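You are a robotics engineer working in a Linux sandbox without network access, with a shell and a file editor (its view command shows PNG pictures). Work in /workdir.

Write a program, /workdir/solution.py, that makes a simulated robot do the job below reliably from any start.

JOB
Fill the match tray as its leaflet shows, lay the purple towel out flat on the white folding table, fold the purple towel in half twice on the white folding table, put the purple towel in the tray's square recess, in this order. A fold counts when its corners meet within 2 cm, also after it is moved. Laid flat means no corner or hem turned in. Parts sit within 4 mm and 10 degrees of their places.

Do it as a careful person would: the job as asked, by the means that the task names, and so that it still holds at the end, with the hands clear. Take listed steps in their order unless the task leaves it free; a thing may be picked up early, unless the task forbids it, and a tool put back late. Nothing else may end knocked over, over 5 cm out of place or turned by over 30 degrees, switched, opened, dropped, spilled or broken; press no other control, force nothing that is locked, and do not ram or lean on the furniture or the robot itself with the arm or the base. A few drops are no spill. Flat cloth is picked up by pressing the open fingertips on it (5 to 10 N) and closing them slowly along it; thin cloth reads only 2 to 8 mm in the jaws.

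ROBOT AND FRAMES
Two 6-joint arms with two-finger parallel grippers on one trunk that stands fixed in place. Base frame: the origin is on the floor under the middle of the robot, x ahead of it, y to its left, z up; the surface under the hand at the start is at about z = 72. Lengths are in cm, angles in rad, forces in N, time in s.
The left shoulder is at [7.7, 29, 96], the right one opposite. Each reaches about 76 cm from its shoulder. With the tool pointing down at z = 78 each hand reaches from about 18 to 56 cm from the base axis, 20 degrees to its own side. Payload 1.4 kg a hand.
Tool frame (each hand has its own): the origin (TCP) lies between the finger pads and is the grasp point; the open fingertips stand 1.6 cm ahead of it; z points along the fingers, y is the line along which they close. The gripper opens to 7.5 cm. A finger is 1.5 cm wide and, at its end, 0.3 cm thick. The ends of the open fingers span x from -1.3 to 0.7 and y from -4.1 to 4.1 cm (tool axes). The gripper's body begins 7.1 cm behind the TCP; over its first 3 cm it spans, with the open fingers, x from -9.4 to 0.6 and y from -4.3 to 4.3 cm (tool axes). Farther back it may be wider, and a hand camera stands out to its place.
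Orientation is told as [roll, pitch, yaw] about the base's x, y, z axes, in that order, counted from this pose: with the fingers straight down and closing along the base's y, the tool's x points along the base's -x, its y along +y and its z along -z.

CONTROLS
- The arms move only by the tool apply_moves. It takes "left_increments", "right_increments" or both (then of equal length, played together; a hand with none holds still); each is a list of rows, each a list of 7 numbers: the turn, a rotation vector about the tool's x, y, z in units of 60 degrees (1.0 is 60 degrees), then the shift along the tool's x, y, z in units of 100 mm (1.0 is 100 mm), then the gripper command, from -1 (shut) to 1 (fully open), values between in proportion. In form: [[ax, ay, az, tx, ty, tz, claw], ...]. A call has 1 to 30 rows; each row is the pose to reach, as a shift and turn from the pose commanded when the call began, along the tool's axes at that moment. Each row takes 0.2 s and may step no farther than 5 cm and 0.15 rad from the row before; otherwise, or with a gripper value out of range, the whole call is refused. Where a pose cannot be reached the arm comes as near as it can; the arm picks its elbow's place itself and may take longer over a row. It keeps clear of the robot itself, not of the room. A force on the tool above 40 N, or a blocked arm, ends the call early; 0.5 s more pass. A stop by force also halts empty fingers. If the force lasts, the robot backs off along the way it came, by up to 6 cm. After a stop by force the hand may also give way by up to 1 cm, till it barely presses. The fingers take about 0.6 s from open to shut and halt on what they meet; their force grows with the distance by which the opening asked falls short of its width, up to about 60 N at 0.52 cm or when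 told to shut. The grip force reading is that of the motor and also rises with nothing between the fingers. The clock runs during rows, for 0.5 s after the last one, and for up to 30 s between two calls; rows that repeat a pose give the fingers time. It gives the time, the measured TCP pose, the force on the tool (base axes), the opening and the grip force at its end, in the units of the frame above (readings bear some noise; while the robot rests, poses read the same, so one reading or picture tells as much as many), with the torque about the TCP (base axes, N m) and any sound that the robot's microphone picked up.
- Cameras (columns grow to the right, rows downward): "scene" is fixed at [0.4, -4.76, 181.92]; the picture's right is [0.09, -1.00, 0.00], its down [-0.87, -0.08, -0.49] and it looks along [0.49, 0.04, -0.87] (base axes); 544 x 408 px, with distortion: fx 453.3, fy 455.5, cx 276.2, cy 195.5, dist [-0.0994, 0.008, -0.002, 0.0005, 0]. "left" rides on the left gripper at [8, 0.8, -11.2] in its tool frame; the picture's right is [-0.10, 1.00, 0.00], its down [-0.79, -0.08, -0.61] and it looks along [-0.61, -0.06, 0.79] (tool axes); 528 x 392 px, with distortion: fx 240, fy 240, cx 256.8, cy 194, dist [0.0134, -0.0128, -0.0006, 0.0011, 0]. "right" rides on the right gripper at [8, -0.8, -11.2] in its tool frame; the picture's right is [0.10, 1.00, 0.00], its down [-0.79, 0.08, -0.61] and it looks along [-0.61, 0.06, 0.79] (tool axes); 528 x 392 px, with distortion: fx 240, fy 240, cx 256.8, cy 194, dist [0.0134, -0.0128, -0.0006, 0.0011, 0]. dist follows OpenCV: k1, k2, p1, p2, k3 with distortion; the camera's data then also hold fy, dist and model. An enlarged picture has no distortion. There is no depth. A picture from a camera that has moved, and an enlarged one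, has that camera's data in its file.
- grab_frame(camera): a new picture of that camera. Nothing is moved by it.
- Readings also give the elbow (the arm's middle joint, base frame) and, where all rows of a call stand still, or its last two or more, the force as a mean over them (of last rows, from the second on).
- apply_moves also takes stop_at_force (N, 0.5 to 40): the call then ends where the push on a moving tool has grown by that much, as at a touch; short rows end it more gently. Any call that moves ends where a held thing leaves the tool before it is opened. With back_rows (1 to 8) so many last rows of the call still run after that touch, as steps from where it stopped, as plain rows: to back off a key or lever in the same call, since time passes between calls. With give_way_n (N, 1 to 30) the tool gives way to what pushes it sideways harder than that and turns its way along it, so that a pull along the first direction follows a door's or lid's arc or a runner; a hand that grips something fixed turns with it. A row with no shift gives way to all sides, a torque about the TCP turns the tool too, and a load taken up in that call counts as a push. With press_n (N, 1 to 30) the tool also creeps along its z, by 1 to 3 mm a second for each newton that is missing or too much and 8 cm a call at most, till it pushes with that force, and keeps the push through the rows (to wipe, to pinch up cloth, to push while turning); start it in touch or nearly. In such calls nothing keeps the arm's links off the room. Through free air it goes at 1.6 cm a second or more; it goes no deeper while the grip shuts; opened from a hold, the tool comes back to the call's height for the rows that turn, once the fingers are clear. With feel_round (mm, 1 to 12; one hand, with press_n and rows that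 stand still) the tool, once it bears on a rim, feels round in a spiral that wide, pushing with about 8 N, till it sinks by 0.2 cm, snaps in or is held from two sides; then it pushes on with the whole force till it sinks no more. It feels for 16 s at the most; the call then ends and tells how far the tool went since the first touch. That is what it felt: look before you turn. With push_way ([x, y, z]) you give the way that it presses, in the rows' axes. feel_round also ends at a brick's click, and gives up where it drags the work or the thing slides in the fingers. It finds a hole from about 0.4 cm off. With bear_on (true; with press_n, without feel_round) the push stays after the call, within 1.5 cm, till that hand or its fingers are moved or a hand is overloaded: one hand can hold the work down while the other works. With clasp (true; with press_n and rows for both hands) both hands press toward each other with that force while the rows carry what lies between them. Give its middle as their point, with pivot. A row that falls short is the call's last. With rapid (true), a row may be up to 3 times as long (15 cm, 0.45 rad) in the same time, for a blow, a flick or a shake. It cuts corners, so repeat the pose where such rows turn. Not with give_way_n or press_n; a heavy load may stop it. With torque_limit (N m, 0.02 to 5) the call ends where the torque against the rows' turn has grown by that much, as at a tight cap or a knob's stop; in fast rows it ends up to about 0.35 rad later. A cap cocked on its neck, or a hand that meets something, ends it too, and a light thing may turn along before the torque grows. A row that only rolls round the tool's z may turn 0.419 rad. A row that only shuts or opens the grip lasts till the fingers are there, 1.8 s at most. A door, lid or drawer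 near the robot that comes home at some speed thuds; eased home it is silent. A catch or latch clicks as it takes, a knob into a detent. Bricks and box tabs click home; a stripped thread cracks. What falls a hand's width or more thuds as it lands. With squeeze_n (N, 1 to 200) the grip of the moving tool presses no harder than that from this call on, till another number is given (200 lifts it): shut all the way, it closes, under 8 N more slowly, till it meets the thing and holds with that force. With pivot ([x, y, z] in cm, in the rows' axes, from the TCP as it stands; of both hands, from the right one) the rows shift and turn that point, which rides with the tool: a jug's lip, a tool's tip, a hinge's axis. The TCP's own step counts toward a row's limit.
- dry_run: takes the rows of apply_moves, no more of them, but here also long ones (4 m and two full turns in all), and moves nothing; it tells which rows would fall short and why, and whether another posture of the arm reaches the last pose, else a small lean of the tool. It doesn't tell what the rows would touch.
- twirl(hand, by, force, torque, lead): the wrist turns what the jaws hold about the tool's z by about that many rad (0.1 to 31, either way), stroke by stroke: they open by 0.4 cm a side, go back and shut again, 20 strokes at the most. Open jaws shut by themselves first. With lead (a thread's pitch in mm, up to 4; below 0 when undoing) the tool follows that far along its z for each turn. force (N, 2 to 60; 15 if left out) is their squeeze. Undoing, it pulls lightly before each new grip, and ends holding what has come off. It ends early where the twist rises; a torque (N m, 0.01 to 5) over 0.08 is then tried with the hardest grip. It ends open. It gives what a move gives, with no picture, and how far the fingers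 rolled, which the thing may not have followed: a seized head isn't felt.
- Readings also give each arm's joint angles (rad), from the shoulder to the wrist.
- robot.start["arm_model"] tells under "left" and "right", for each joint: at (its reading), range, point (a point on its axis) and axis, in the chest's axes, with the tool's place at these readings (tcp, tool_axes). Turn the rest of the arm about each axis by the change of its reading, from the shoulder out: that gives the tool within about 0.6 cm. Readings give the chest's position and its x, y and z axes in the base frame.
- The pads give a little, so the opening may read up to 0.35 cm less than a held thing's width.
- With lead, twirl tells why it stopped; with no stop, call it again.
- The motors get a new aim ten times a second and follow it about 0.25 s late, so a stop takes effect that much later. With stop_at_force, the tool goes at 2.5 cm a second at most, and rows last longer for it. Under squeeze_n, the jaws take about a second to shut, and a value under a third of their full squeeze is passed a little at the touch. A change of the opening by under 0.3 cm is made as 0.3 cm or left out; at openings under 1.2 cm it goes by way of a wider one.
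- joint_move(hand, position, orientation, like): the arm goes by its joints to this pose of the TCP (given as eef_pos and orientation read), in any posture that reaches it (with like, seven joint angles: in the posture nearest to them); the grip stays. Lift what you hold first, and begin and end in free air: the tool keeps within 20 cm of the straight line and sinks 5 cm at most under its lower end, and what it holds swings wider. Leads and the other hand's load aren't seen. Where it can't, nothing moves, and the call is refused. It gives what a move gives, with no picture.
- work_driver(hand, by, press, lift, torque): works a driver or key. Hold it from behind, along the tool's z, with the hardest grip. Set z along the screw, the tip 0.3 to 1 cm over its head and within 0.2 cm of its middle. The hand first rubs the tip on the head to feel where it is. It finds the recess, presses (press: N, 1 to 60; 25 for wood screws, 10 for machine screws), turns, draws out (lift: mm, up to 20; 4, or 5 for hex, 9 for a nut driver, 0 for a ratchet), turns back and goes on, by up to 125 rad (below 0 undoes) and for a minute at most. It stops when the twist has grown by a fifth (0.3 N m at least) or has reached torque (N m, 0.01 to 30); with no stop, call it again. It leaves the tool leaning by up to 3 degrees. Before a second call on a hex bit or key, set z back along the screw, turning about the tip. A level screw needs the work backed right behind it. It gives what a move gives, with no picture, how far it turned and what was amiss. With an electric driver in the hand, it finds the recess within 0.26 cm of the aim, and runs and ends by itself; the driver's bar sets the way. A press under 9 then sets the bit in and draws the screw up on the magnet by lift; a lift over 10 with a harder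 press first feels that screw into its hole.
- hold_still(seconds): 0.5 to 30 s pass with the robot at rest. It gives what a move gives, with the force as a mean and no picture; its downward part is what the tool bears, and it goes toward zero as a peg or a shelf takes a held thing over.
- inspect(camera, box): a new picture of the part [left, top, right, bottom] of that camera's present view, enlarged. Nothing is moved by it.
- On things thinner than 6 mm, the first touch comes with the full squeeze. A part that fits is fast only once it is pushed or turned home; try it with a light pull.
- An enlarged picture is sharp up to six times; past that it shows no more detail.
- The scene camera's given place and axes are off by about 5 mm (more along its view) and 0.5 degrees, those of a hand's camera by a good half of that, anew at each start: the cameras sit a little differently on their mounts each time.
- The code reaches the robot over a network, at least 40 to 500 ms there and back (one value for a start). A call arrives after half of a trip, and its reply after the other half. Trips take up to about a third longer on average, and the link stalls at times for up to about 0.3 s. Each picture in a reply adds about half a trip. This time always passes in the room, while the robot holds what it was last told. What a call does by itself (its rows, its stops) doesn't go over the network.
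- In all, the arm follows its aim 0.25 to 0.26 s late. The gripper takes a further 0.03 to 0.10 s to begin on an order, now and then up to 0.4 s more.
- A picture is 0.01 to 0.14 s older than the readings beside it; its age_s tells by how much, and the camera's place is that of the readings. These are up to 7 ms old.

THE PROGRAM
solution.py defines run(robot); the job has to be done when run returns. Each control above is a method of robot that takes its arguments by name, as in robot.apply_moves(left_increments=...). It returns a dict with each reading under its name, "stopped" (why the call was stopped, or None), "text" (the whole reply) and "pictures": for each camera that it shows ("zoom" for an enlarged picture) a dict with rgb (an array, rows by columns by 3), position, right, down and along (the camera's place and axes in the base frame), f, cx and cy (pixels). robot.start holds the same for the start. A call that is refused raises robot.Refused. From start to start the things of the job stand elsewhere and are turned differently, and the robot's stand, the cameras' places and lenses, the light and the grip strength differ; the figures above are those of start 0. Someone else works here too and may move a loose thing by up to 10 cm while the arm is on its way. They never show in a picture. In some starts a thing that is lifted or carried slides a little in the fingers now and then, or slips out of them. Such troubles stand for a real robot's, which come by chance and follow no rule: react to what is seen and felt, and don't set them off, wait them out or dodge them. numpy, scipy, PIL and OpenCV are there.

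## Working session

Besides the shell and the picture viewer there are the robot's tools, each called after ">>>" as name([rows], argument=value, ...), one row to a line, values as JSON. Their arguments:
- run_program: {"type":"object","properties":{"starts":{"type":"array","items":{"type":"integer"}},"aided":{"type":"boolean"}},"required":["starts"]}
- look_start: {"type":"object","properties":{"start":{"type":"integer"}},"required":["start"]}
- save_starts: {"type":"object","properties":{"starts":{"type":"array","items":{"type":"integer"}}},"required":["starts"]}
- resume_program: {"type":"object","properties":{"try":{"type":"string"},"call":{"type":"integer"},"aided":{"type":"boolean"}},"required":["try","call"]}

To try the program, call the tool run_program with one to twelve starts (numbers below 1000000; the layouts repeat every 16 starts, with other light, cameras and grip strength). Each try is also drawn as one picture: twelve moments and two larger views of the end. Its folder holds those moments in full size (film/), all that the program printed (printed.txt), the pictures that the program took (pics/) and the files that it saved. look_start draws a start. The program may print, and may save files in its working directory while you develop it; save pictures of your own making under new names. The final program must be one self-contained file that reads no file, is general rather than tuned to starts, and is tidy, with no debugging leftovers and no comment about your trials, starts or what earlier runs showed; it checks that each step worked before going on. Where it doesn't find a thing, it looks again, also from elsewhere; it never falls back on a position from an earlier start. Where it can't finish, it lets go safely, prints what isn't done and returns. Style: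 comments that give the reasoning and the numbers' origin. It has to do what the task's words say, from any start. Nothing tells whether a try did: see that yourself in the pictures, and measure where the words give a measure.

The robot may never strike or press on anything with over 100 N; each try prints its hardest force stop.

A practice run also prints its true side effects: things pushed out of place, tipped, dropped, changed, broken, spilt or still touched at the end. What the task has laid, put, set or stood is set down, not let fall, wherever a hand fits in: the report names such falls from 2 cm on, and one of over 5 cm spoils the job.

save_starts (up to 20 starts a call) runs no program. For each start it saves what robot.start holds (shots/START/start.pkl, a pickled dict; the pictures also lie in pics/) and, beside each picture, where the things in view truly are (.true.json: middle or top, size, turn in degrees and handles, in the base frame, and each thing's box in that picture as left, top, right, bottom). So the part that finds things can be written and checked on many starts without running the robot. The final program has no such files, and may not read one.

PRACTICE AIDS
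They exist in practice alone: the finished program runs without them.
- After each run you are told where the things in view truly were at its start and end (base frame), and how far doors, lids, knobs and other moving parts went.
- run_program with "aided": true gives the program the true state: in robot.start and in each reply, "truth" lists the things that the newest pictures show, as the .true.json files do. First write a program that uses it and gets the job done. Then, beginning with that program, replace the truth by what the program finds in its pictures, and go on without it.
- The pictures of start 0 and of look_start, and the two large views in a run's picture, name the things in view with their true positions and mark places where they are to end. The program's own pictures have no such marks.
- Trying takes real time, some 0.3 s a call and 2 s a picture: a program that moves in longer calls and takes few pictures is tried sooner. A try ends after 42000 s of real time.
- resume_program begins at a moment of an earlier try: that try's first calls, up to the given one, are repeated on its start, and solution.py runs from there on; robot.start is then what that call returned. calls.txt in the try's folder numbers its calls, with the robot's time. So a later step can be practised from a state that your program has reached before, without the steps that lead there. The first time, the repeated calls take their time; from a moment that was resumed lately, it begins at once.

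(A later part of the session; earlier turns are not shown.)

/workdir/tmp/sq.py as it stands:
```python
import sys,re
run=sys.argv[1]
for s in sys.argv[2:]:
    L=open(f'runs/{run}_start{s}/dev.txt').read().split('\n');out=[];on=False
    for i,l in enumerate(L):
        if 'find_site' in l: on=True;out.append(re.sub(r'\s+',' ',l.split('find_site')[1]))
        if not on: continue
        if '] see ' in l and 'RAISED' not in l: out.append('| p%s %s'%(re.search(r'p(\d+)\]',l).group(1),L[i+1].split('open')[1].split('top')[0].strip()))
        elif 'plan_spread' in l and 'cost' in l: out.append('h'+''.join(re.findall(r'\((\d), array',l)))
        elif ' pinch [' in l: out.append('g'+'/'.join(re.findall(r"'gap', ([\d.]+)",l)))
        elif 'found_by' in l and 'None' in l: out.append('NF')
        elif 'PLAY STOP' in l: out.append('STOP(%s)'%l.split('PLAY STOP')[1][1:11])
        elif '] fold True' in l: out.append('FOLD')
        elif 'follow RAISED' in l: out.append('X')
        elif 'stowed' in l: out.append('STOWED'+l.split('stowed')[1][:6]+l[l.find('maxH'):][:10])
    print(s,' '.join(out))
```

>>> run_program(starts=[0,1,3,6,7,8,9,10,11,13,20,21], aided=true)

```text
start 0: the program ran to its end; ended at 795 s after 414 calls; force stops 0; side effects: none; picture: runs/015_start0/film.png
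truly, at the start (base frame, cm): red match ball middle [26.0, -6.0, 75.8], turned -90.0 degrees; yellow match ball middle [34.0, -6.0, 75.8], turned -90.0 degrees; white match ball middle [45.7, -13.1, 75.1], turned 39.0 degrees; blue match chalk middle [39.4, 4.0, 73.3], turned 36.0 degrees; green match chalk middle [32.9, 8.9, 73.3], turned 24.0 degrees; sand shot timer middle [45.0, 11.8, 74.5], turned -7.0 degrees; capped tip pick middle [35.3, -14.7, 74.1], turned 19.0 degrees; round tip shaper middle [51.2, 8.2, 73.5], turned -161.0 degrees; purple towel middle [57.7, -1.8, 74.1], its own corners [[52.9, -2.4, 72.4], [56.5, -10.9, 72.5], [62.8, -9.4, 72.3], [62.6, 9.3, 72.8]], 36% lying open; white folding table top [54.0, 30.0, 72.0], turned -90.0 degrees; tray's square recess top [33.0, -29.9, 72.4], turned -90.0 degrees; wooden match tray middle [39.5, -29.9, 72.9], turned -90.0 degrees; black ball rest middle [34.0, -6.0, 72.6], turned -90.0 degrees; match tray leaflet middle [78.1, -19.8, 85.3], turned -91.0 degrees
truly, at the end (base frame, cm): red match ball middle [46.3, -29.9, 75.9], turned 153.0 degrees; yellow match ball middle [46.3, -36.9, 75.9], turned 164.0 degrees; white match ball middle [46.3, -22.9, 75.9], turned 24.0 degrees; blue match chalk middle [53.2, -21.3, 73.7], turned 0.0 degrees; green match chalk middle [53.2, -25.9, 73.7], turned -90.0 degrees; sand shot timer middle [53.3, -30.1, 74.9], turned -95.0 degrees; capped tip pick middle [53.3, -34.1, 74.5], turned -71.0 degrees; round tip shaper middle [53.3, -38.1, 73.9], turned -132.0 degrees; purple towel middle [33.2, -29.9, 73.8], its own corners [[27.0, -32.7, 72.7], [28.8, -34.3, 72.6], [27.3, -36.2, 74.9], [26.8, -35.3, 75.8]], 26% lying open; white folding table top [54.0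, 30.0, 72.0], turned -90.0 degrees; tray's square recess top [33.0, -29.9, 72.4], turned -90.0 degrees; green t-shirt middle [36.9, 62.0, 75.5], its own corners (two of the hem, then the upper outer ends) [[28.8, 62.5, 72.2], [36.4, 64.3, 72.1], [38.5, 52.2, 72.1], [30.8, 69.3, 72.3]], the middle of its top edge [46.1, 56.7, 72.2], 17% lying open; wooden match tray middle [39.5, -29.9, 72.9], turned -90.0 degrees
The job is done.
maxH 3.51 max3 4.14

start 1: the program ran to its end; ended at 630 s after 351 calls; force stops 0; side effects: none; picture: runs/015_start1/film.png
truly, at the start (base frame, cm): red match ball middle [29.0, -11.8, 75.8], turned -89.0 degrees; yellow match ball middle [37.0, -11.7, 75.8], turned -89.0 degrees; white match ball middle [42.1, 8.8, 75.1], turned -98.0 degrees; blue match chalk middle [28.1, 1.2, 73.3], turned -21.0 degrees; green match chalk middle [31.2, -20.7, 73.3], turned -73.0 degrees; sand shot timer middle [22.7, -18.2, 74.5], turned 144.0 degrees; capped tip pick middle [49.0, -20.1, 74.1], turned -7.0 degrees; round tip shaper middle [39.4, -1.2, 73.5], turned -28.0 degrees; purple towel middle [57.8, -1.1, 73.9], its own corners [[51.2, -2.5, 72.5], [53.2, -11.8, 72.3], [59.5, -9.4, 73.4], [64.9, 8.4, 72.6]], 35% lying open; white folding table top [54.0, 25.0, 72.0], turned -90.0 degrees; tray's square recess top [33.0, -34.9, 72.4], turned -90.0 degrees; black ball rest middle [37.0, -11.7, 72.6], turned -89.0 degrees; wooden match tray middle [39.5, -34.9, 72.9], turned -90.0 degrees; match tray leaflet middle [78.4, -25.8, 85.3], turned -91.0 degrees
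truly, at the end (base frame, cm): red match ball middle [46.3, -34.9, 75.9], turned -180.0 degrees; yellow match ball middle [46.3, -41.9, 75.9], turned -179.0 degrees; white match ball middle [46.3, -27.9, 75.9], turned -143.0 degrees; blue match chalk middle [53.2, -26.3, 73.7], turned -90.0 degrees; green match chalk middle [53.2, -30.9, 73.7], turned -90.0 degrees; sand shot timer middle [53.2, -35.2, 74.9], turned 9.0 degrees; capped tip pick middle [53.2, -39.0, 74.5], turned -114.0 degrees; round tip shaper middle [53.2, -43.2, 73.9], turned 169.0 degrees; purple towel middle [32.2, -33.4, 74.3], its own corners [[26.4, -32.7, 72.7], [28.8, -40.0, 72.6], [26.4, -40.9, 73.4], [26.9, -41.0, 74.8]], 26% lying open; white folding table top [54.0, 25.0, 72.0], turned -90.0 degrees; tray's square recess top [33.0, -34.9, 72.4], turned -90.0 degrees; green t-shirt middle [36.9, 57.0, 75.5], its own corners (two of the hem, then the upper outer ends) [[28.8, 57.5, 72.2], [36.4, 59.3, 72.1], [38.5, 47.2, 72.1], [30.8, 64.3, 72.3]], the middle of its top edge [46.1, 51.7, 72.2], 17% lying open; wooden match tray middle [39.5, -34.9, 72.9], turned -90.0 degrees
The job is done.
maxH 8.32 max3 8.58

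start 3: the program ran to its end; ended at 578 s after 354 calls; force stops 0; side effects: none; picture: runs/015_start3/film.png
truly, at the start (base frame, cm): red match ball middle [21.0, 4.0, 75.8], turned -90.0 degrees; yellow match ball middle [29.0, 4.0, 75.8], turned -90.0 degrees; white match ball middle [26.0, 20.7, 75.1], turned 10.0 degrees; blue match chalk middle [17.5, -4.0, 73.3], turned -117.0 degrees; green match chalk middle [56.3, -2.7, 73.3], turned -47.0 degrees; sand shot timer middle [56.0, 22.7, 74.5], turned -58.0 degrees; capped tip pick middle [22.6, -2.6, 74.1], turned 118.0 degrees; round tip shaper middle [36.6, 11.9, 73.5], turned 70.0 degrees; purple towel middle [54.8, 10.0, 73.9], its own corners [[48.2, 9.1, 72.3], [53.5, 2.0, 72.4], [57.9, 1.8, 72.6], [60.2, 23.8, 72.8]], 39% lying open; white folding table top [49.0, 40.0, 72.0], turned -90.0 degrees; tray's square recess top [28.0, -19.9, 72.4], turned -90.0 degrees; black ball rest middle [29.0, 4.0, 72.6], turned -90.0 degrees; wooden match tray middle [34.5, -19.9, 72.9], turned -90.0 degrees; match tray leaflet middle [74.0, -10.8, 85.3], turned -92.0 degrees
truly, at the end (base frame, cm): red match ball middle [41.3, -19.9, 75.9], turned -11.0 degrees; yellow match ball middle [41.3, -26.9, 75.9], turned 146.0 degrees; white match ball middle [41.3, -12.9, 75.9], turned -36.0 degrees; blue match chalk middle [48.4, -11.5, 73.7], turned -90.0 degrees; green match chalk middle [48.4, -15.7, 73.7], turned 2.0 degrees; sand shot timer middle [48.2, -20.1, 74.9], turned -43.0 degrees; capped tip pick middle [48.4, -24.1, 74.5], turned -32.0 degrees; round tip shaper middle [48.3, -28.3, 73.9], turned -50.0 degrees; purple towel middle [28.1, -19.3, 74.0], its own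 corners [[24.6, -26.6, 73.3], [26.1, -24.9, 72.7], [24.5, -26.7, 75.3], [24.6, -26.9, 75.9]], 25% lying open; white folding table top [49.0, 40.0, 72.0], turned -90.0 degrees; tray's square recess top [28.0, -19.9, 72.4], turned -90.0 degrees; green t-shirt middle [31.9, 72.0, 75.5], its own corners (two of the hem, then the upper outer ends) [[23.8, 72.5, 72.2], [31.4, 74.3, 72.1], [33.5, 62.2, 72.1], [25.8, 79.3, 72.3]], the middle of its top edge [41.1, 66.7, 72.2], 17% lying open
The job is done.
maxH 2.50 max3 4.06

start 6: the program ran to its end; ended at 612 s after 350 calls; force stops 0; side effects: none; picture: runs/015_start6/film.png
truly, at the start (base frame, cm): red match ball middle [27.9, 10.9, 75.1], turned -159.0 degrees; yellow match ball middle [34.0, -6.0, 75.8], turned -90.0 degrees; white match ball middle [42.0, -6.0, 75.8], turned -90.0 degrees; blue match chalk middle [25.2, -12.6, 73.3], turned 175.0 degrees; green match chalk middle [47.4, -14.2, 73.3], turned 49.0 degrees; sand shot timer middle [37.2, 1.3, 74.5], turned -72.0 degrees; capped tip pick middle [42.0, -13.1, 74.1], turned -145.0 degrees; round tip shaper middle [35.7, 10.6, 73.5], turned -54.0 degrees; purple towel middle [59.9, -3.0, 73.9], its own corners [[53.3, -4.0, 72.3], [58.6, -11.1, 72.3], [62.7, -11.3, 72.7], [65.3, 10.8, 72.8]], 39% lying open; white folding table top [54.0, 30.0, 72.0], turned -90.0 degrees; tray's square recess top [33.0, -29.9, 72.4], turned -90.0 degrees; black ball rest middle [34.0, -6.0, 72.6], turned -90.0 degrees; wooden match tray middle [39.5, -29.9, 72.9], turned -90.0 degrees
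truly, at the end (base frame, cm): red match ball middle [46.3, -29.9, 75.9], turned 81.0 degrees; yellow match ball middle [46.3, -36.9, 75.9], turned 165.0 degrees; white match ball middle [46.3, -22.9, 75.9], turned -105.0 degrees; blue match chalk middle [53.2, -21.3, 73.7], turned 90.0 degrees; green match chalk middle [53.2, -25.9, 73.7], turned 90.0 degrees; sand shot timer middle [53.4, -30.2, 74.9], turned -162.0 degrees; capped tip pick middle [53.2, -34.0, 74.5], turned 112.0 degrees; round tip shaper middle [53.3, -38.1, 73.9], turned -25.0 degrees; purple towel middle [32.0, -28.4, 74.1], its own corners [[27.4, -34.4, 72.7], [29.8, -34.1, 72.6], [26.1, -34.7, 74.1], [26.4, -35.0, 75.3]], 25% lying open; white folding table top [54.0, 30.0, 72.0], turned -90.0 degrees; tray's square recess top [33.0, -29.9, 72.4], turned -90.0 degrees; green t-shirt middle [36.9, 62.0, 75.5], its own corners (two of the hem, then the upper outer ends) [[28.8, 62.5, 72.2], [36.4, 64.3, 72.1], [38.5, 52.2, 72.1], [30.8, 69.3, 72.3]], the middle of its top edge [46.1, 56.7, 72.2], 17% lying open; wooden match tray middle [39.5, -29.9, 72.9], turned -90.0 degrees
The job is done.
maxH 3.75 max3 4.43

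start 7: the program ran to its end; ended at 1380 s after 636 calls; force stops 0; side effects: none; picture: runs/015_start7/film.png
truly, at the start (base frame, cm): red match ball middle [19.5, -10.2, 75.8], turned -101.0 degrees; yellow match ball middle [27.3, -11.8, 75.8], turned -101.0 degrees; white match ball middle [19.6, 4.1, 75.1], turned 173.0 degrees; blue match chalk middle [41.7, 7.5, 73.3], turned -148.0 degrees; green match chalk middle [33.3, 8.0, 73.3], turned -46.0 degrees; sand shot timer middle [34.0, -0.4, 74.5], turned -110.0 degrees; capped tip pick middle [32.7, -19.8, 74.1], turned -4.0 degrees; round tip shaper middle [43.6, -13.3, 73.5], turned 27.0 degrees; purple towel middle [54.4, -3.6, 73.7], its own corners [[48.4, -4.5, 72.3], [53.3, -12.3, 72.4], [59.7, -11.2, 72.4], [58.3, 10.3, 72.8]], 43% lying open; white folding table top [49.0, 25.0, 72.0], turned -90.0 degrees; tray's square recess top [28.0, -34.9, 72.4], turned -90.0 degrees; black ball rest middle [27.3, -11.8, 72.6], turned -101.0 degrees; wooden match tray middle [34.5, -34.9, 72.9], turned -90.0 degrees; match tray leaflet middle [75.0, -20.9, 85.3], turned -89.0 degrees
truly, at the end (base frame, cm): red match ball middle [41.3, -34.9, 75.9], turned 122.0 degrees; yellow match ball middle [41.3, -41.9, 75.9], turned 154.0 degrees; white match ball middle [41.3, -27.9, 75.9], turned 173.0 degrees; blue match chalk middle [48.4, -26.3, 73.7], turned -90.0 degrees; green match chalk middle [48.4, -30.9, 73.7], turned 179.0 degrees; sand shot timer middle [38.2, 3.4, 73.2], turned -46.0 degrees; capped tip pick middle [32.7, -19.8, 74.1], turned -4.0 degrees; round tip shaper middle [43.6, -13.3, 73.5], turned 27.0 degrees; purple towel middle [54.4, -3.6, 73.7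], its own corners [[48.4, -4.5, 72.3], [53.3, -12.3, 72.4], [59.7, -11.2, 72.4], [58.3, 10.3, 72.8]], 43% lying open; white folding table top [49.0, 25.0, 72.0], turned -90.0 degrees; tray's square recess top [28.0, -34.9, 72.4], turned -90.0 degrees; green t-shirt middle [31.9, 57.0, 75.5], its own corners (two of the hem, then the upper outer ends) [[23.8, 57.5, 72.2], [31.4, 59.3, 72.1], [33.5, 47.2, 72.1], [25.8, 64.3, 72.3]], the middle of its top edge [41.1, 51.7, 72.2], 17% lying open; wooden match tray middle [34.5, -34.9, 72.9], turned -90.0 degrees
Stopped, because the timer is not in its place. Not done: fill the tray, lay the towel flat, fold it in half, fold it in half again, put it in the recess.
maxH 23.15 max3 23.15

start 8: the program ran to its end; ended at 789 s after 397 calls; force stops 0; side effects: none; picture: runs/015_start8/film.png
truly, at the start (base frame, cm): red match ball middle [21.0, -11.0, 75.8], turned -90.0 degrees; yellow match ball middle [35.6, -18.1, 75.1], turned 35.0 degrees; white match ball middle [46.0, 11.0, 75.1], turned 67.0 degrees; blue match chalk middle [52.7, -17.9, 73.3], turned -174.0 degrees; green match chalk middle [25.4, 9.2, 73.3], turned 116.0 degrees; sand shot timer middle [45.8, -19.7, 74.5], turned -12.0 degrees; capped tip pick middle [25.2, -18.6, 74.1], turned -94.0 degrees; round tip shaper middle [36.6, 6.8, 73.5], turned -158.0 degrees; purple towel middle [52.7, -6.8, 74.1], its own corners [[47.9, -7.4, 72.4], [51.5, -15.9, 72.5], [57.8, -14.4, 72.3], [57.6, 4.3, 72.8]], 36% lying open; white folding table top [49.0, 25.0, 72.0], turned -90.0 degrees; tray's square recess top [28.0, -34.9, 72.4], turned -90.0 degrees; black ball rest middle [29.0, -11.0, 72.6], turned -90.0 degrees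; wooden match tray middle [34.5, -34.9, 72.9], turned -90.0 degrees
truly, at the end (base frame, cm): red match ball middle [41.3, -34.9, 75.9], turned -167.0 degrees; yellow match ball middle [41.3, -41.9, 75.9], turned -39.0 degrees; white match ball middle [41.3, -27.9, 75.9], turned 21.0 degrees; blue match chalk middle [48.4, -26.3, 73.7], turned -180.0 degrees; green match chalk middle [48.3, -30.8, 73.7], turned 89.0 degrees; sand shot timer middle [48.3, -35.1, 74.9], turned -72.0 degrees; capped tip pick middle [48.2, -39.0, 74.5], turned 146.0 degrees; round tip shaper middle [48.2, -43.1, 73.9], turned 111.0 degrees; purple towel middle [28.0, -34.0, 73.9], its own corners [[22.9, -40.8, 75.9], [23.1, -39.8, 72.7], [24.4, -40.5, 72.9], [23.2, -41.5, 74.1]], 25% lying open; white folding table top [49.0, 25.0, 72.0], turned -90.0 degrees; tray's square recess top [28.0, -34.9, 72.4], turned -90.0 degrees; wooden match tray middle [34.5, -34.9, 72.9], turned -90.0 degrees; folded green t-shirt middle [32.3, 86.5, 75.1], turned -89.0 degrees
The job is done.
maxH 1.70 max3 3.37

start 9: the program ran to its end; ended at 876 s after 464 calls; force stops 0; side effects: none; picture: runs/015_start9/film.png
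truly, at the start (base frame, cm): red match ball middle [24.0, -3.4, 75.8], turned -90.0 degrees; yellow match ball middle [32.0, -3.4, 75.8], turned -90.0 degrees; white match ball middle [40.0, -3.3, 75.8], turned -90.0 degrees; blue match chalk middle [26.5, -10.1, 73.3], turned -87.0 degrees; green match chalk middle [36.9, -14.8, 73.3], turned 81.0 degrees; sand shot timer middle [49.4, 9.6, 74.5], turned 91.0 degrees; capped tip pick middle [33.2, 3.6, 74.1], turned -157.0 degrees; round tip shaper middle [59.8, -11.4, 73.5], turned -91.0 degrees; purple towel middle [57.7, -1.8, 74.1], its own corners [[52.9, -2.4, 72.4], [56.5, -10.9, 72.5], [62.8, -9.4, 72.3], [62.6, 9.3, 72.8]], 36% lying open; white folding table top [54.0, 30.0, 72.0], turned -90.0 degrees; tray's square recess top [33.0, -29.9, 72.4], turned -90.0 degrees; black ball rest middle [32.0, -3.4, 72.6], turned -90.0 degrees; wooden match tray middle [39.5, -29.9, 72.9], turned -90.0 degrees
truly, at the end (base frame, cm): red match ball middle [46.3, -29.9, 75.9], turned -150.0 degrees; yellow match ball middle [46.3, -36.9, 75.9], turned 165.0 degrees; white match ball middle [46.3, -22.9, 75.9], turned -120.0 degrees; blue match chalk middle [53.2, -21.3, 73.7], turned -180.0 degrees; green match chalk middle [53.2, -25.8, 73.7], turned 180.0 degrees; sand shot timer middle [53.3, -30.1, 74.9], turned 1.0 degrees; capped tip pick middle [53.3, -33.9, 74.5], turned -114.0 degrees; round tip shaper middle [53.4, -38.2, 73.9], turned -45.0 degrees; purple towel middle [31.0, -4.8, 74.0], its own corners [[23.0, -0.8, 73.7], [28.3, -14.1, 73.2], [24.4, -11.6, 72.3], [23.8, -8.9, 72.6]], 33% lying open; white folding table top [54.0, 30.0, 72.0], turned -90.0 degrees; tray's square recess top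 [33.0, -29.9, 72.4], turned -90.0 degrees; green t-shirt middle [36.9, 62.0, 75.5], its own corners (two of the hem, then the upper outer ends) [[28.8, 62.5, 72.2], [36.4, 64.3, 72.1], [38.5, 52.2, 72.1], [30.8, 69.3, 72.3]], the middle of its top edge [46.1, 56.7, 72.2], 17% lying open; wooden match tray middle [39.5, -29.9, 72.9], turned -90.0 degrees
Stopped, because the towel would not lie flat. Not done: lay the towel flat, fold it in half, fold it in half again, put it in the recess.
maxH 14.32 max3 14.33

start 10: the program ran to its end; ended at 637 s after 339 calls; force stops 0; side effects: none; picture: runs/015_start10/film.png
truly, at the start (base frame, cm): red match ball middle [24.1, -6.3, 75.8], turned -92.0 degrees; yellow match ball middle [41.2, 13.2, 75.1], turned -19.0 degrees; white match ball middle [37.2, 3.1, 75.1], turned -73.0 degrees; blue match chalk middle [23.8, -16.4, 73.3], turned -79.0 degrees; green match chalk middle [33.2, -16.3, 73.3], turned -79.0 degrees; sand shot timer middle [49.9, -14.5, 74.5], turned -73.0 degrees; capped tip pick middle [28.6, -14.6, 74.1], turned 87.0 degrees; round tip shaper middle [48.2, -7.0, 73.5], turned -84.0 degrees; purple towel middle [58.7, 3.3, 73.8], its own corners [[52.2, 2.7, 72.4], [57.7, -4.5, 72.4], [62.7, -4.2, 72.3], [64.5, 16.2, 72.7]], 39% lying open; white folding table top [54.0, 30.0, 72.0], turned -90.0 degrees; tray's square recess top [33.0, -29.9, 72.4], turned -90.0 degrees; black ball rest middle [32.1, -6.6, 72.6], turned -92.0 degrees; wooden match tray middle [39.5, -29.9, 72.9], turned -90.0 degrees; match tray leaflet middle [77.7, -20.5, 85.3], turned -89.0 degrees
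truly, at the end (base frame, cm): red match ball middle [46.3, -29.9, 75.9], turned 131.0 degrees; yellow match ball middle [46.3, -36.9, 75.9], turned -125.0 degrees; white match ball middle [46.3, -22.9, 75.9], turned -103.0 degrees; blue match chalk middle [53.2, -21.3, 73.7], turned -180.0 degrees; green match chalk middle [53.2, -25.9, 73.7], turned 90.0 degrees; sand shot timer middle [53.4, -30.1, 74.9], turned -133.0 degrees; capped tip pick middle [53.3, -34.1, 74.5], turned 134.0 degrees; round tip shaper middle [53.4, -38.3, 73.9], turned -28.0 degrees; purple towel middle [33.1, -29.3, 73.9], its own corners [[28.4, -34.5, 72.7], [29.2, -35.4, 72.7], [26.0, -34.6, 74.1], [26.5, -34.1, 75.5]], 25% lying open; white folding table top [54.0, 30.0, 72.0], turned -90.0 degrees; tray's square recess top [33.0, -29.9, 72.4], turned -90.0 degrees; green t-shirt middle [36.9, 62.0, 75.5], its own corners (two of the hem, then the upper outer ends) [[28.8, 62.5, 72.2], [36.4, 64.3, 72.1], [38.5, 52.2, 72.1], [30.8, 69.3, 72.3]], the middle of its top edge [46.1, 56.7, 72.2], 17% lying open; wooden match tray middle [39.5, -29.9, 72.9], turned -90.0 degrees
The job is done.
maxH 3.30 max3 4.10

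start 11: the program ran to its end; ended at 781 s after 417 calls; force stops 0; side effects: none; picture: runs/015_start11/film.png
truly, at the start (base frame, cm): red match ball middle [20.1, 3.1, 75.8], turned -91.0 degrees; yellow match ball middle [28.1, 3.0, 75.8], turned -91.0 degrees; white match ball middle [36.1, 2.8, 75.8], turned -91.0 degrees; blue match chalk middle [41.7, 13.4, 73.3], turned -37.0 degrees; green match chalk middle [21.9, -3.7, 73.3], turned -94.0 degrees; sand shot timer middle [31.4, -3.3, 74.5], turned -92.0 degrees; capped tip pick middle [50.8, -6.1, 74.1], turned -13.0 degrees; round tip shaper middle [43.6, 0.2, 73.5], turned -72.0 degrees; purple towel middle [54.0, 11.7, 73.9], its own corners [[48.3, 11.2, 72.4], [53.5, 3.4, 72.4], [59.7, 4.6, 72.3], [58.1, 24.6, 72.8]], 41% lying open; white folding table top [49.0, 40.0, 72.0], turned -90.0 degrees; tray's square recess top [28.0, -19.9, 72.4], turned -90.0 degrees; black ball rest middle [28.1, 3.0, 72.6], turned -91.0 degrees; wooden match tray middle [34.5, -19.9, 72.9], turned -90.0 degrees
truly, at the end (base frame, cm): red match ball middle [41.3, -19.9, 75.9], turned -59.0 degrees; yellow match ball middle [41.3, -26.9, 75.9], turned -136.0 degrees; white match ball middle [41.3, -12.9, 75.9], turned -105.0 degrees; blue match chalk middle [48.3, -11.4, 73.7], turned -2.0 degrees; green match chalk middle [48.2, -15.7, 73.7], turned 0.0 degrees; sand shot timer middle [48.3, -20.0, 74.9], turned -75.0 degrees; capped tip pick middle [48.4, -24.0, 74.5], turned 45.0 degrees; round tip shaper middle [48.2, -28.1, 73.9], turned -162.0 degrees; purple towel middle [27.7, -18.8, 73.8], its own corners [[24.6, -26.1, 73.5], [23.7, -26.4, 73.6], [23.4, -25.9, 75.5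], [23.5, -25.4, 72.8]], 26% lying open; white folding table top [49.0, 40.0, 72.0], turned -90.0 degrees; tray's square recess top [28.0, -19.9, 72.4], turned -90.0 degrees; green t-shirt middle [31.9, 72.0, 75.5], its own corners (two of the hem, then the upper outer ends) [[23.8, 72.5, 72.2], [31.4, 74.3, 72.1], [33.5, 62.2, 72.1], [25.8, 79.3, 72.3]], the middle of its top edge [41.1, 66.7, 72.2], 17% lying open
The job is done.
maxH 1.30 max3 2.75

start 13: the program ran to its end; ended at 594 s after 369 calls; force stops 0; side effects: none; picture: runs/015_start13/film.png
truly, at the start (base frame, cm): red match ball middle [35.2, 13.6, 75.1], turned 89.0 degrees; yellow match ball middle [34.0, -6.0, 75.8], turned -90.0 degrees; white match ball middle [42.0, -6.0, 75.8], turned -90.0 degrees; blue match chalk middle [24.1, -16.3, 73.3], turned -98.0 degrees; green match chalk middle [28.8, -14.9, 73.3], turned -20.0 degrees; sand shot timer middle [47.2, 2.6, 74.5], turned -118.0 degrees; capped tip pick middle [37.6, -14.4, 74.1], turned -85.0 degrees; round tip shaper middle [49.8, -9.6, 73.5], turned -164.0 degrees; purple towel middle [58.6, -3.7, 74.0], its own corners [[52.6, -4.9, 72.4], [57.6, -12.9, 72.3], [60.5, -12.0, 72.7], [64.7, 9.1, 72.5]], 39% lying open; white folding table top [54.0, 30.0, 72.0], turned -90.0 degrees; tray's square recess top [33.0, -29.9, 72.4], turned -90.0 degrees; black ball rest middle [34.0, -6.0, 72.6], turned -90.0 degrees; wooden match tray middle [39.5, -29.9, 72.9], turned -90.0 degrees
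truly, at the end (base frame, cm): red match ball middle [46.3, -29.9, 75.9], turned -30.0 degrees; yellow match ball middle [46.3, -36.9, 75.9], turned 165.0 degrees; white match ball middle [46.3, -22.9, 75.9], turned -105.0 degrees; blue match chalk middle [53.2, -21.4, 73.7], turned -179.0 degrees; green match chalk middle [53.4, -25.8, 73.7], turned 0.0 degrees; sand shot timer middle [53.3, -30.0, 74.9], turned 136.0 degrees; capped tip pick middle [53.3, -34.0, 74.5], turned -27.0 degrees; round tip shaper middle [53.3, -38.2, 73.9], turned -103.0 degrees; purple towel middle [32.8, -30.0, 73.8], its own corners [[26.4, -35.1, 75.0], [27.5, -35.1, 72.7], [27.6, -36.1, 73.6], [26.5, -36.2, 73.8]], 27% lying open; white folding table top [54.0, 30.0, 72.0], turned -90.0 degrees; tray's square recess top [33.0, -29.9, 72.4], turned -90.0 degrees; green t-shirt middle [36.9, 62.0, 75.5], its own corners (two of the hem, then the upper outer ends) [[28.8, 62.5, 72.2], [36.4, 64.3, 72.1], [38.5, 52.2, 72.1], [30.8, 69.3, 72.3]], the middle of its top edge [46.1, 56.7, 72.2], 17% lying open; wooden match tray middle [39.5, -29.9, 72.9], turned -90.0 degrees
The job is done.
maxH 1.56 max3 2.55

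start 20: the program ran to its end; ended at 545 s after 298 calls; force stops 0; side effects: none; picture: runs/015_start20/film.png
truly, at the start (base frame, cm): red match ball middle [26.0, -6.0, 75.8], turned -90.0 degrees; yellow match ball middle [34.0, -6.0, 75.8], turned -90.0 degrees; white match ball middle [44.7, -11.8, 75.1], turned -9.0 degrees; blue match chalk middle [25.7, 9.4, 73.3], turned -170.0 degrees; green match chalk middle [26.9, 4.0, 73.3], turned 47.0 degrees; sand shot timer middle [36.0, 4.0, 74.5], turned 8.0 degrees; capped tip pick middle [25.6, -13.5, 74.1], turned -20.0 degrees; round tip shaper middle [34.4, -12.9, 73.5], turned -36.0 degrees; purple towel middle [58.7, -4.6, 73.8], its own corners [[51.8, -5.5, 72.4], [57.3, -12.7, 72.4], [62.6, -12.3, 72.3], [63.9, 9.1, 72.7]], 41% lying open; white folding table top [54.0, 30.0, 72.0], turned -90.0 degrees; tray's square recess top [33.0, -29.9, 72.4], turned -90.0 degrees; black ball rest middle [34.0, -6.0, 72.6], turned -90.0 degrees; wooden match tray middle [39.5, -29.9, 72.9], turned -90.0 degrees
truly, at the end (base frame, cm): red match ball middle [26.0, -6.0, 75.8], turned -91.0 degrees; yellow match ball middle [34.0, -6.0, 75.8], turned -90.0 degrees; white match ball middle [44.7, -11.8, 75.1], turned -9.0 degrees; blue match chalk middle [25.7, 9.4, 73.3], turned -170.0 degrees; green match chalk middle [26.9, 4.0, 73.3], turned 47.0 degrees; sand shot timer middle [35.6, -0.8, 73.8], turned 0.0 degrees; capped tip pick middle [25.6, -13.5, 74.1], turned -20.0 degrees; round tip shaper middle [34.4, -12.9, 73.5], turned -36.0 degrees; purple towel middle [42.6, 18.5, 72.5], its own corners [[35.9, 35.3, 72.3], [59.1, 24.8, 72.5], [48.8, 1.4, 72.3], [26.6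, 14.2, 72.3]], 96% lying open; white folding table top [54.0, 30.0, 72.0], turned -90.0 degrees; tray's square recess top [33.0, -29.9, 72.4], turned -90.0 degrees; green t-shirt middle [36.9, 62.0, 75.5], its own corners (two of the hem, then the upper outer ends) [[28.8, 62.5, 72.2], [36.4, 64.3, 72.1], [38.5, 52.2, 72.1], [30.8, 69.3, 72.3]], the middle of its top edge [46.1, 56.7, 72.2], 17% lying open; wooden match tray middle [39.5, -29.9, 72.9], turned -90.0 degrees
Stopped, because the towel would not lie flat. Not done: lay the towel flat, fold it in half, fold it in half again, put it in the recess.
maxH 36.27 max3 36.27

start 21: the program ran to its end; ended at 689 s after 301 calls; force stops 0; side effects: none; picture: runs/015_start21/film.png
truly, at the start (base frame, cm): red match ball middle [21.0, -11.0, 75.8], turned -90.0 degrees; yellow match ball middle [28.7, -18.0, 75.1], turned 3.0 degrees; white match ball middle [43.7, -10.0, 75.1], turned -14.0 degrees; blue match chalk middle [18.2, 7.3, 73.3], turned -127.0 degrees; green match chalk middle [24.4, -0.5, 73.3], turned 61.0 degrees; sand shot timer middle [35.4, -17.7, 74.5], turned -98.0 degrees; capped tip pick middle [30.8, 1.4, 74.1], turned 61.0 degrees; round tip shaper middle [42.4, -18.8, 73.5], turned -80.0 degrees; purple towel middle [53.7, -7.1, 73.9], its own corners [[48.2, -7.6, 72.4], [53.3, -16.6, 72.5], [58.4, -14.7, 72.3], [57.6, 4.3, 72.8]], 36% lying open; white folding table top [49.0, 25.0, 72.0], turned -90.0 degrees; tray's square recess top [28.0, -34.9, 72.4], turned -90.0 degrees; black ball rest middle [29.0, -11.0, 72.6], turned -90.0 degrees; wooden match tray middle [34.5, -34.9, 72.9], turned -90.0 degrees
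truly, at the end (base frame, cm): red match ball middle [21.0, -11.0, 75.8], turned -90.0 degrees; yellow match ball middle [28.7, -18.0, 75.1], turned 3.0 degrees; white match ball middle [43.7, -10.0, 75.1], turned -14.0 degrees; blue match chalk middle [18.2, 7.3, 73.3], turned -127.0 degrees; green match chalk middle [24.4, -0.5, 73.3], turned 61.0 degrees; sand shot timer middle [35.4, -17.7, 74.5], turned -98.0 degrees; capped tip pick middle [31.1, 0.8, 74.1], turned 66.0 degrees; round tip shaper middle [42.4, -18.8, 73.5], turned -80.0 degrees; purple towel middle [41.4, 14.3, 72.3], its own corners [[52.2, 0.0, 73.1], [55.5, 25.3, 73.0], [30.5, 28.0, 73.4], [27.2, 3.4, 72.7]], 100% lying open; white folding table top [49.0, 25.0, 72.0], turned -90.0 degrees; tray's square recess top [28.0, -34.9, 72.4], turned -90.0 degrees; green t-shirt middle [31.9, 57.0, 75.5], its own corners (two of the hem, then the upper outer ends) [[23.8, 57.5, 72.2], [31.4, 59.3, 72.1], [33.5, 47.2, 72.1], [25.8, 64.3, 72.3]], the middle of its top edge [41.1, 51.7, 72.2], 17% lying open; wooden match tray middle [34.5, -34.9, 72.9], turned -90.0 degrees; folded green t-shirt middle [32.3, 86.5, 75.1], turned -89.0 degrees; folded green t-shirt middle [33.2, 85.8, 73.0], turned -91.0 degrees
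Stopped, because the towel would not lie flat. Not done: lay the towel flat, fold it in half, fold it in half again, put it in the recess.
maxH 35.78 max3 35.79
```

```bash
cd /workdir; python3 tmp/sq.py 015 0 1 3 6 8 9 10 11 13 20 21; python3 tmp/fo.py 015 0 1 3 6 8 9 10 11 13
```

```text
0  [40. 12. 72.] 0.0 | p60 0.36 h2 g0.4 | p66 0.54 h21 g0.29/0.46 | p71 0.77 h22 g0.33/0.29 X STOP(fell short) STOP(fell short) STOP(fell short) | p76 0.84 h22 STOP(fell short) STOP(fell short) STOP(fell short) STOP(fell short) | p80 0.84 h22 g0.33/0.29 | p85 0.99 g0.32/0.38 FOLD | p95 0.52 g0.66 FOLD | p101 0.27 g1.06 STOWED True maxH 3.51 
1  [40. 7. 72.] 0.0 | p64 0.35 h2 g0.34 | p68 0.8 h22 g0.23/0.42 | p73 1.0 g0.27/0.46 FOLD | p83 0.53 g0.72 FOLD | p89 0.26 g0.84 STOWED True maxH 8.32 
3  [41. 22. 72.] -8.0 | p66 0.39 h22 g0.4/0.22 | p71 0.99 g0.34/0.42 FOLD | p81 0.52 g0.7 FOLD | p87 0.29 g1.02 STOWED True maxH 2.50 
6  [40. 12. 72.] 0.0 | p62 0.39 h22 g0.45/0.35 | p67 0.98 h22 g0.34/0.38 | p72 1.0 g0.32/0.36 FOLD | p82 0.53 g0.71 FOLD | p88 0.28 g0.83 STOWED True maxH 3.75 
8  [42. 7. 72.] 0.0 | p56 0.36 h2 g0.46 | p62 0.54 h21 g0.24/0.63 | p69 0.75 h22 STOP(fell short) STOP(fell short) STOP(fell short) | p73 0.75 h2 g0.44 | p79 0.61 h22 g0.45/0.34 | p84 1.0 g0.45/0.23 FOLD | p94 0.53 g0.7 FOLD | p100 0.27 g1.27 STOWED True maxH 1.70 
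9  [40. 15. 72.] 0.0 | p60 0.36 h2 g0.44 | p66 0.55 h2 g0.21 X | p71 0.43 h21 g0.47/0.44 | p78 1.0 h22 g0.23/0.39 | p83 1.0 g0.36/0.44 FOLD | p94 0.52 g0.7 FOLD | p101 0.28 g0.86 STOWED FalsemaxH 11.38 | p113 0.3 h2 g0.73 | p119 0.33 h22 g0.49/0.0 X
10  [40. 12. 72.] 0.0 | p56 0.39 h22 g0.44/0.33 | p63 0.91 h22 g0.31/0.33 | p68 1.0 g0.31/0.42 FOLD | p78 0.52 g0.7 FOLD | p84 0.28 g0.86 STOWED True maxH 3.30 
11  [41. 21. 72.] -8.0 | p63 0.41 h21 g0.37/0.5 | p68 0.77 h21 g0.34/0.45 | p75 0.99 h21 g0.3/0.22 | p82 0.99 h22 g0.34/0.35 | p87 1.0 g0.37/0.34 FOLD | p97 0.52 g0.66 FOLD | p103 0.27 g1.25 STOWED True maxH 1.30 
13  [40. 12. 72.] 0.0 | p62 0.39 h22 NF | p68 0.39 h22 g0.43/0.22 | p73 0.62 h22 g0.46/0.39 | p78 1.0 g0.47/0.34 FOLD | p88 0.52 g0.77 STOP(fell short) FOLD | p94 0.27 g1.13 STOWED True maxH 1.56 
20  [44. 19. 72.] -24.0 | p20 0.41 h22 g0.39/0.39 | p25 0.84 h21 g0.3/0.64 | p32 0.96 h22 g0.41/0.39 | p37 1.0 g0.3/0.32 FOLD | p47 0.52 g0.76 FOLD | p53 0.27 g0.78 STOWED FalsemaxH 25.83 | p65 0.38 h22 g0.25/0.32 | p72 0.43 h2 g0.44 | p78 0.43 h21 g0.46/0.44
21  [41. 14. 72.] -8.0 | p19 0.36 h2 g0.28 | p25 0.56 h21 g0.31/0.62 | p32 0.92 h22 STOP(fell short) | p36 0.92 h2 g0.42 | p42 0.72 h22 g0.34/0.42 | p49 1.0 h22 g0.36/0.31 | p56 1.0 h22 g0.36/0.45 | p63 1.0 h22 g0.28/0.34 | p70 1.0 h22 g0.31/0.36
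0 fold1 R [ 2.1  0.2  1.2] L [ 0.0 -1.3  0.2] moved [-0.8 -0.2  0.1  0.2]
0   fold2 [ 0.0  0.0  0.7] [ 2.0 -0.2  1.4] [ 0.4  0.2  1.8] [-0.2  1.1  2.2] max 2.55
0   later [ 0.0  0.0  0.4] [ 1.9 -1.5  0.3] [ 0.3 -3.5  2.6] [-0.2 -2.6  3.5] max 3.50
0   later [ 0.0  0.0  0.4] [ 1.9 -1.5  0.3] [ 0.3 -3.5  2.6] [-0.2 -2.6  3.5] max 3.50
1 fold1 R [ 2.1  0.1  2.3] L [-0.8 -1.1  0.5] moved [-0.7  0.1  0.2 -0.1]
1   fold2 [ 0.0  0.0  0.1] [ 1.9 -0.3  1.8] [-0.2  0.5  1.5] [ 0.5  0.8  2.3] max 2.21
1   later [ 0.0  0.0  0.4] [ 2.1 -7.4  0.3] [-0.3 -8.2  1.1] [ 0.2 -8.3  2.5] max 8.31
1   later [ 0.0  0.0  0.4] [ 2.1 -7.4  0.3] [-0.3 -8.2  1.1] [ 0.2 -8.3  2.5] max 8.31
3 fold1 R [ 2.5  0.3  2.2] L [-0.1 -1.6  0.6] moved [-0.3 -0.0  1.2  0.7]
3   fold2 [ 0.0  0.0  0.1] [ 2.6 -0.5  2.4] [ 0.1  1.1  1.0] [ 0.1  1.0  2.1] max 2.93
3   later [ 0.0  0.0  1.0] [ 1.4  1.8  0.4] [-0.1 -0.1  3.0] [-0.0 -0.3  3.6] max 2.51
3   later [ 0.0  0.0  1.0] [ 1.4  1.8  0.4] [-0.1 -0.1  3.0] [-0.0 -0.3  3.6] max 2.51
6 fold1 R [ 3.1 -0.4  2.1] L [-0.6 -1.6  1.5] moved [-0.3  0.3  0.1 -0.2]
6   fold2 [ 0.0  0.0  0.1] [ 2.6 -0.8  1.7] [-0.7  1.6  0.6] [-0.3  1.4  2.5] max 4.07
6   later [ 0.0  0.0  0.4] [ 2.4  0.3  0.3] [-1.3 -0.3  1.8] [-1.0 -0.6  3.0] max 3.76
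6   later [ 0.0  0.0  0.4] [ 2.4  0.3  0.3] [-1.3 -0.3  1.8] [-1.0 -0.6  3.0] max 3.76
8 fold1 R [ 1.3 -0.2  1.1] L [-0.1 -1.2  1.7] moved [ 0.6 -0.1 -0.4 -0.2]
8   fold2 [ 0.0  0.0  0.0] [ 1.2 -0.3  0.7] [-0.3  0.1  1.0] [ 0.1  0.6  2.4] max 1.54
8   later [ 0.0  0.0  0.4] [ 1.3 -0.7  0.6] [ 0.1 -1.7  1.8] [-0.1 -1.0  3.6] max 1.70
8   later [ 0.0  0.0  0.4] [ 1.3 -0.7  0.6] [ 0.1 -1.7  1.8] [-0.1 -1.0  3.6] max 1.70
9 fold1 R [ 2.7  0.4  2.4] L [-0.2 -1.0  0.7] moved [-0.3 -0.1  0.2 -0.1]
9   fold2 [ 0.0  0.0  0.1] [ 1.8 -0.4  1.5] [-0.3  0.5  1.5] [-0.1  1.1  2.2] max 2.42
9   later [ 0.0  0.0  0.4] [ 5.0 -9.9  0.4] [  1.9 -11.2   1.9] [  1.8 -11.0   2.6] max 11.37
9   later [ 0.0  0.0  1.4] [  5.2 -13.3   0.9] [  1.3 -10.8   0.0] [ 0.7 -8.1  0.3] max 14.32
10 fold1 R [ 1.7  0.0  2.4] L [-0.8 -1.1  1.0] moved [-0.5  0.3  0.2  0.0]
10   fold2 [ 0.0  0.0  0.0] [ 1.3 -0.3  1.7] [-1.0  1.1  1.0] [-0.2  1.5  2.0] max 2.69
10   later [ 0.0  0.0  0.4] [ 0.8 -0.9  0.4] [-2.4 -0.2  1.8] [-1.9  0.4  3.2] max 3.30
10   later [ 0.0  0.0  0.4] [ 0.8 -0.9  0.4] [-2.4 -0.2  1.8] [-1.9  0.4  3.2] max 3.30
11 fold1 R [ 1.1 -1.0  0.5] L [ 0.8 -1.5  1.3] moved [ 0.4 -0.1 -0.0  0.1]
11   fold2 [ 0.0  0.0  0.3] [ 1.1 -0.8  0.5] [ 0.4 -0.8  0.5] [-0.1  0.1  2.2] max 1.47
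11   later [ 0.0  0.0  0.5] [ 1.1 -0.6  1.2] [ 0.3 -1.0  1.3] [-0.2 -0.5  3.2] max 1.30
11   later [ 0.0  0.0  0.5] [ 1.1 -0.6  1.2] [ 0.3 -1.0  1.3] [-0.2 -0.5  3.2] max 1.30
13 fold1 R [ 0.7 -0.3  0.8] L [-0.2 -1.1  1.3] moved [-0.3 -0.7 -0.4 -0.6]
13   fold2 [ 0.0  0.0  0.0] [ 0.8 -0.4  0.5] [-0.3 -0.3  0.4] [-0.2  0.7  1.9] max 1.52
13   later [ 0.0  0.0  0.4] [ 0.1 -1.0  1.3] [-0.9 -1.1  1.5] [-1.0 -0.0  2.7] max 1.52
13   later [ 0.0  0.0  0.4] [ 0.1 -1.0  1.3] [-0.9 -1.1  1.5] [-1.0 -0.0  2.7] max 1.52
```

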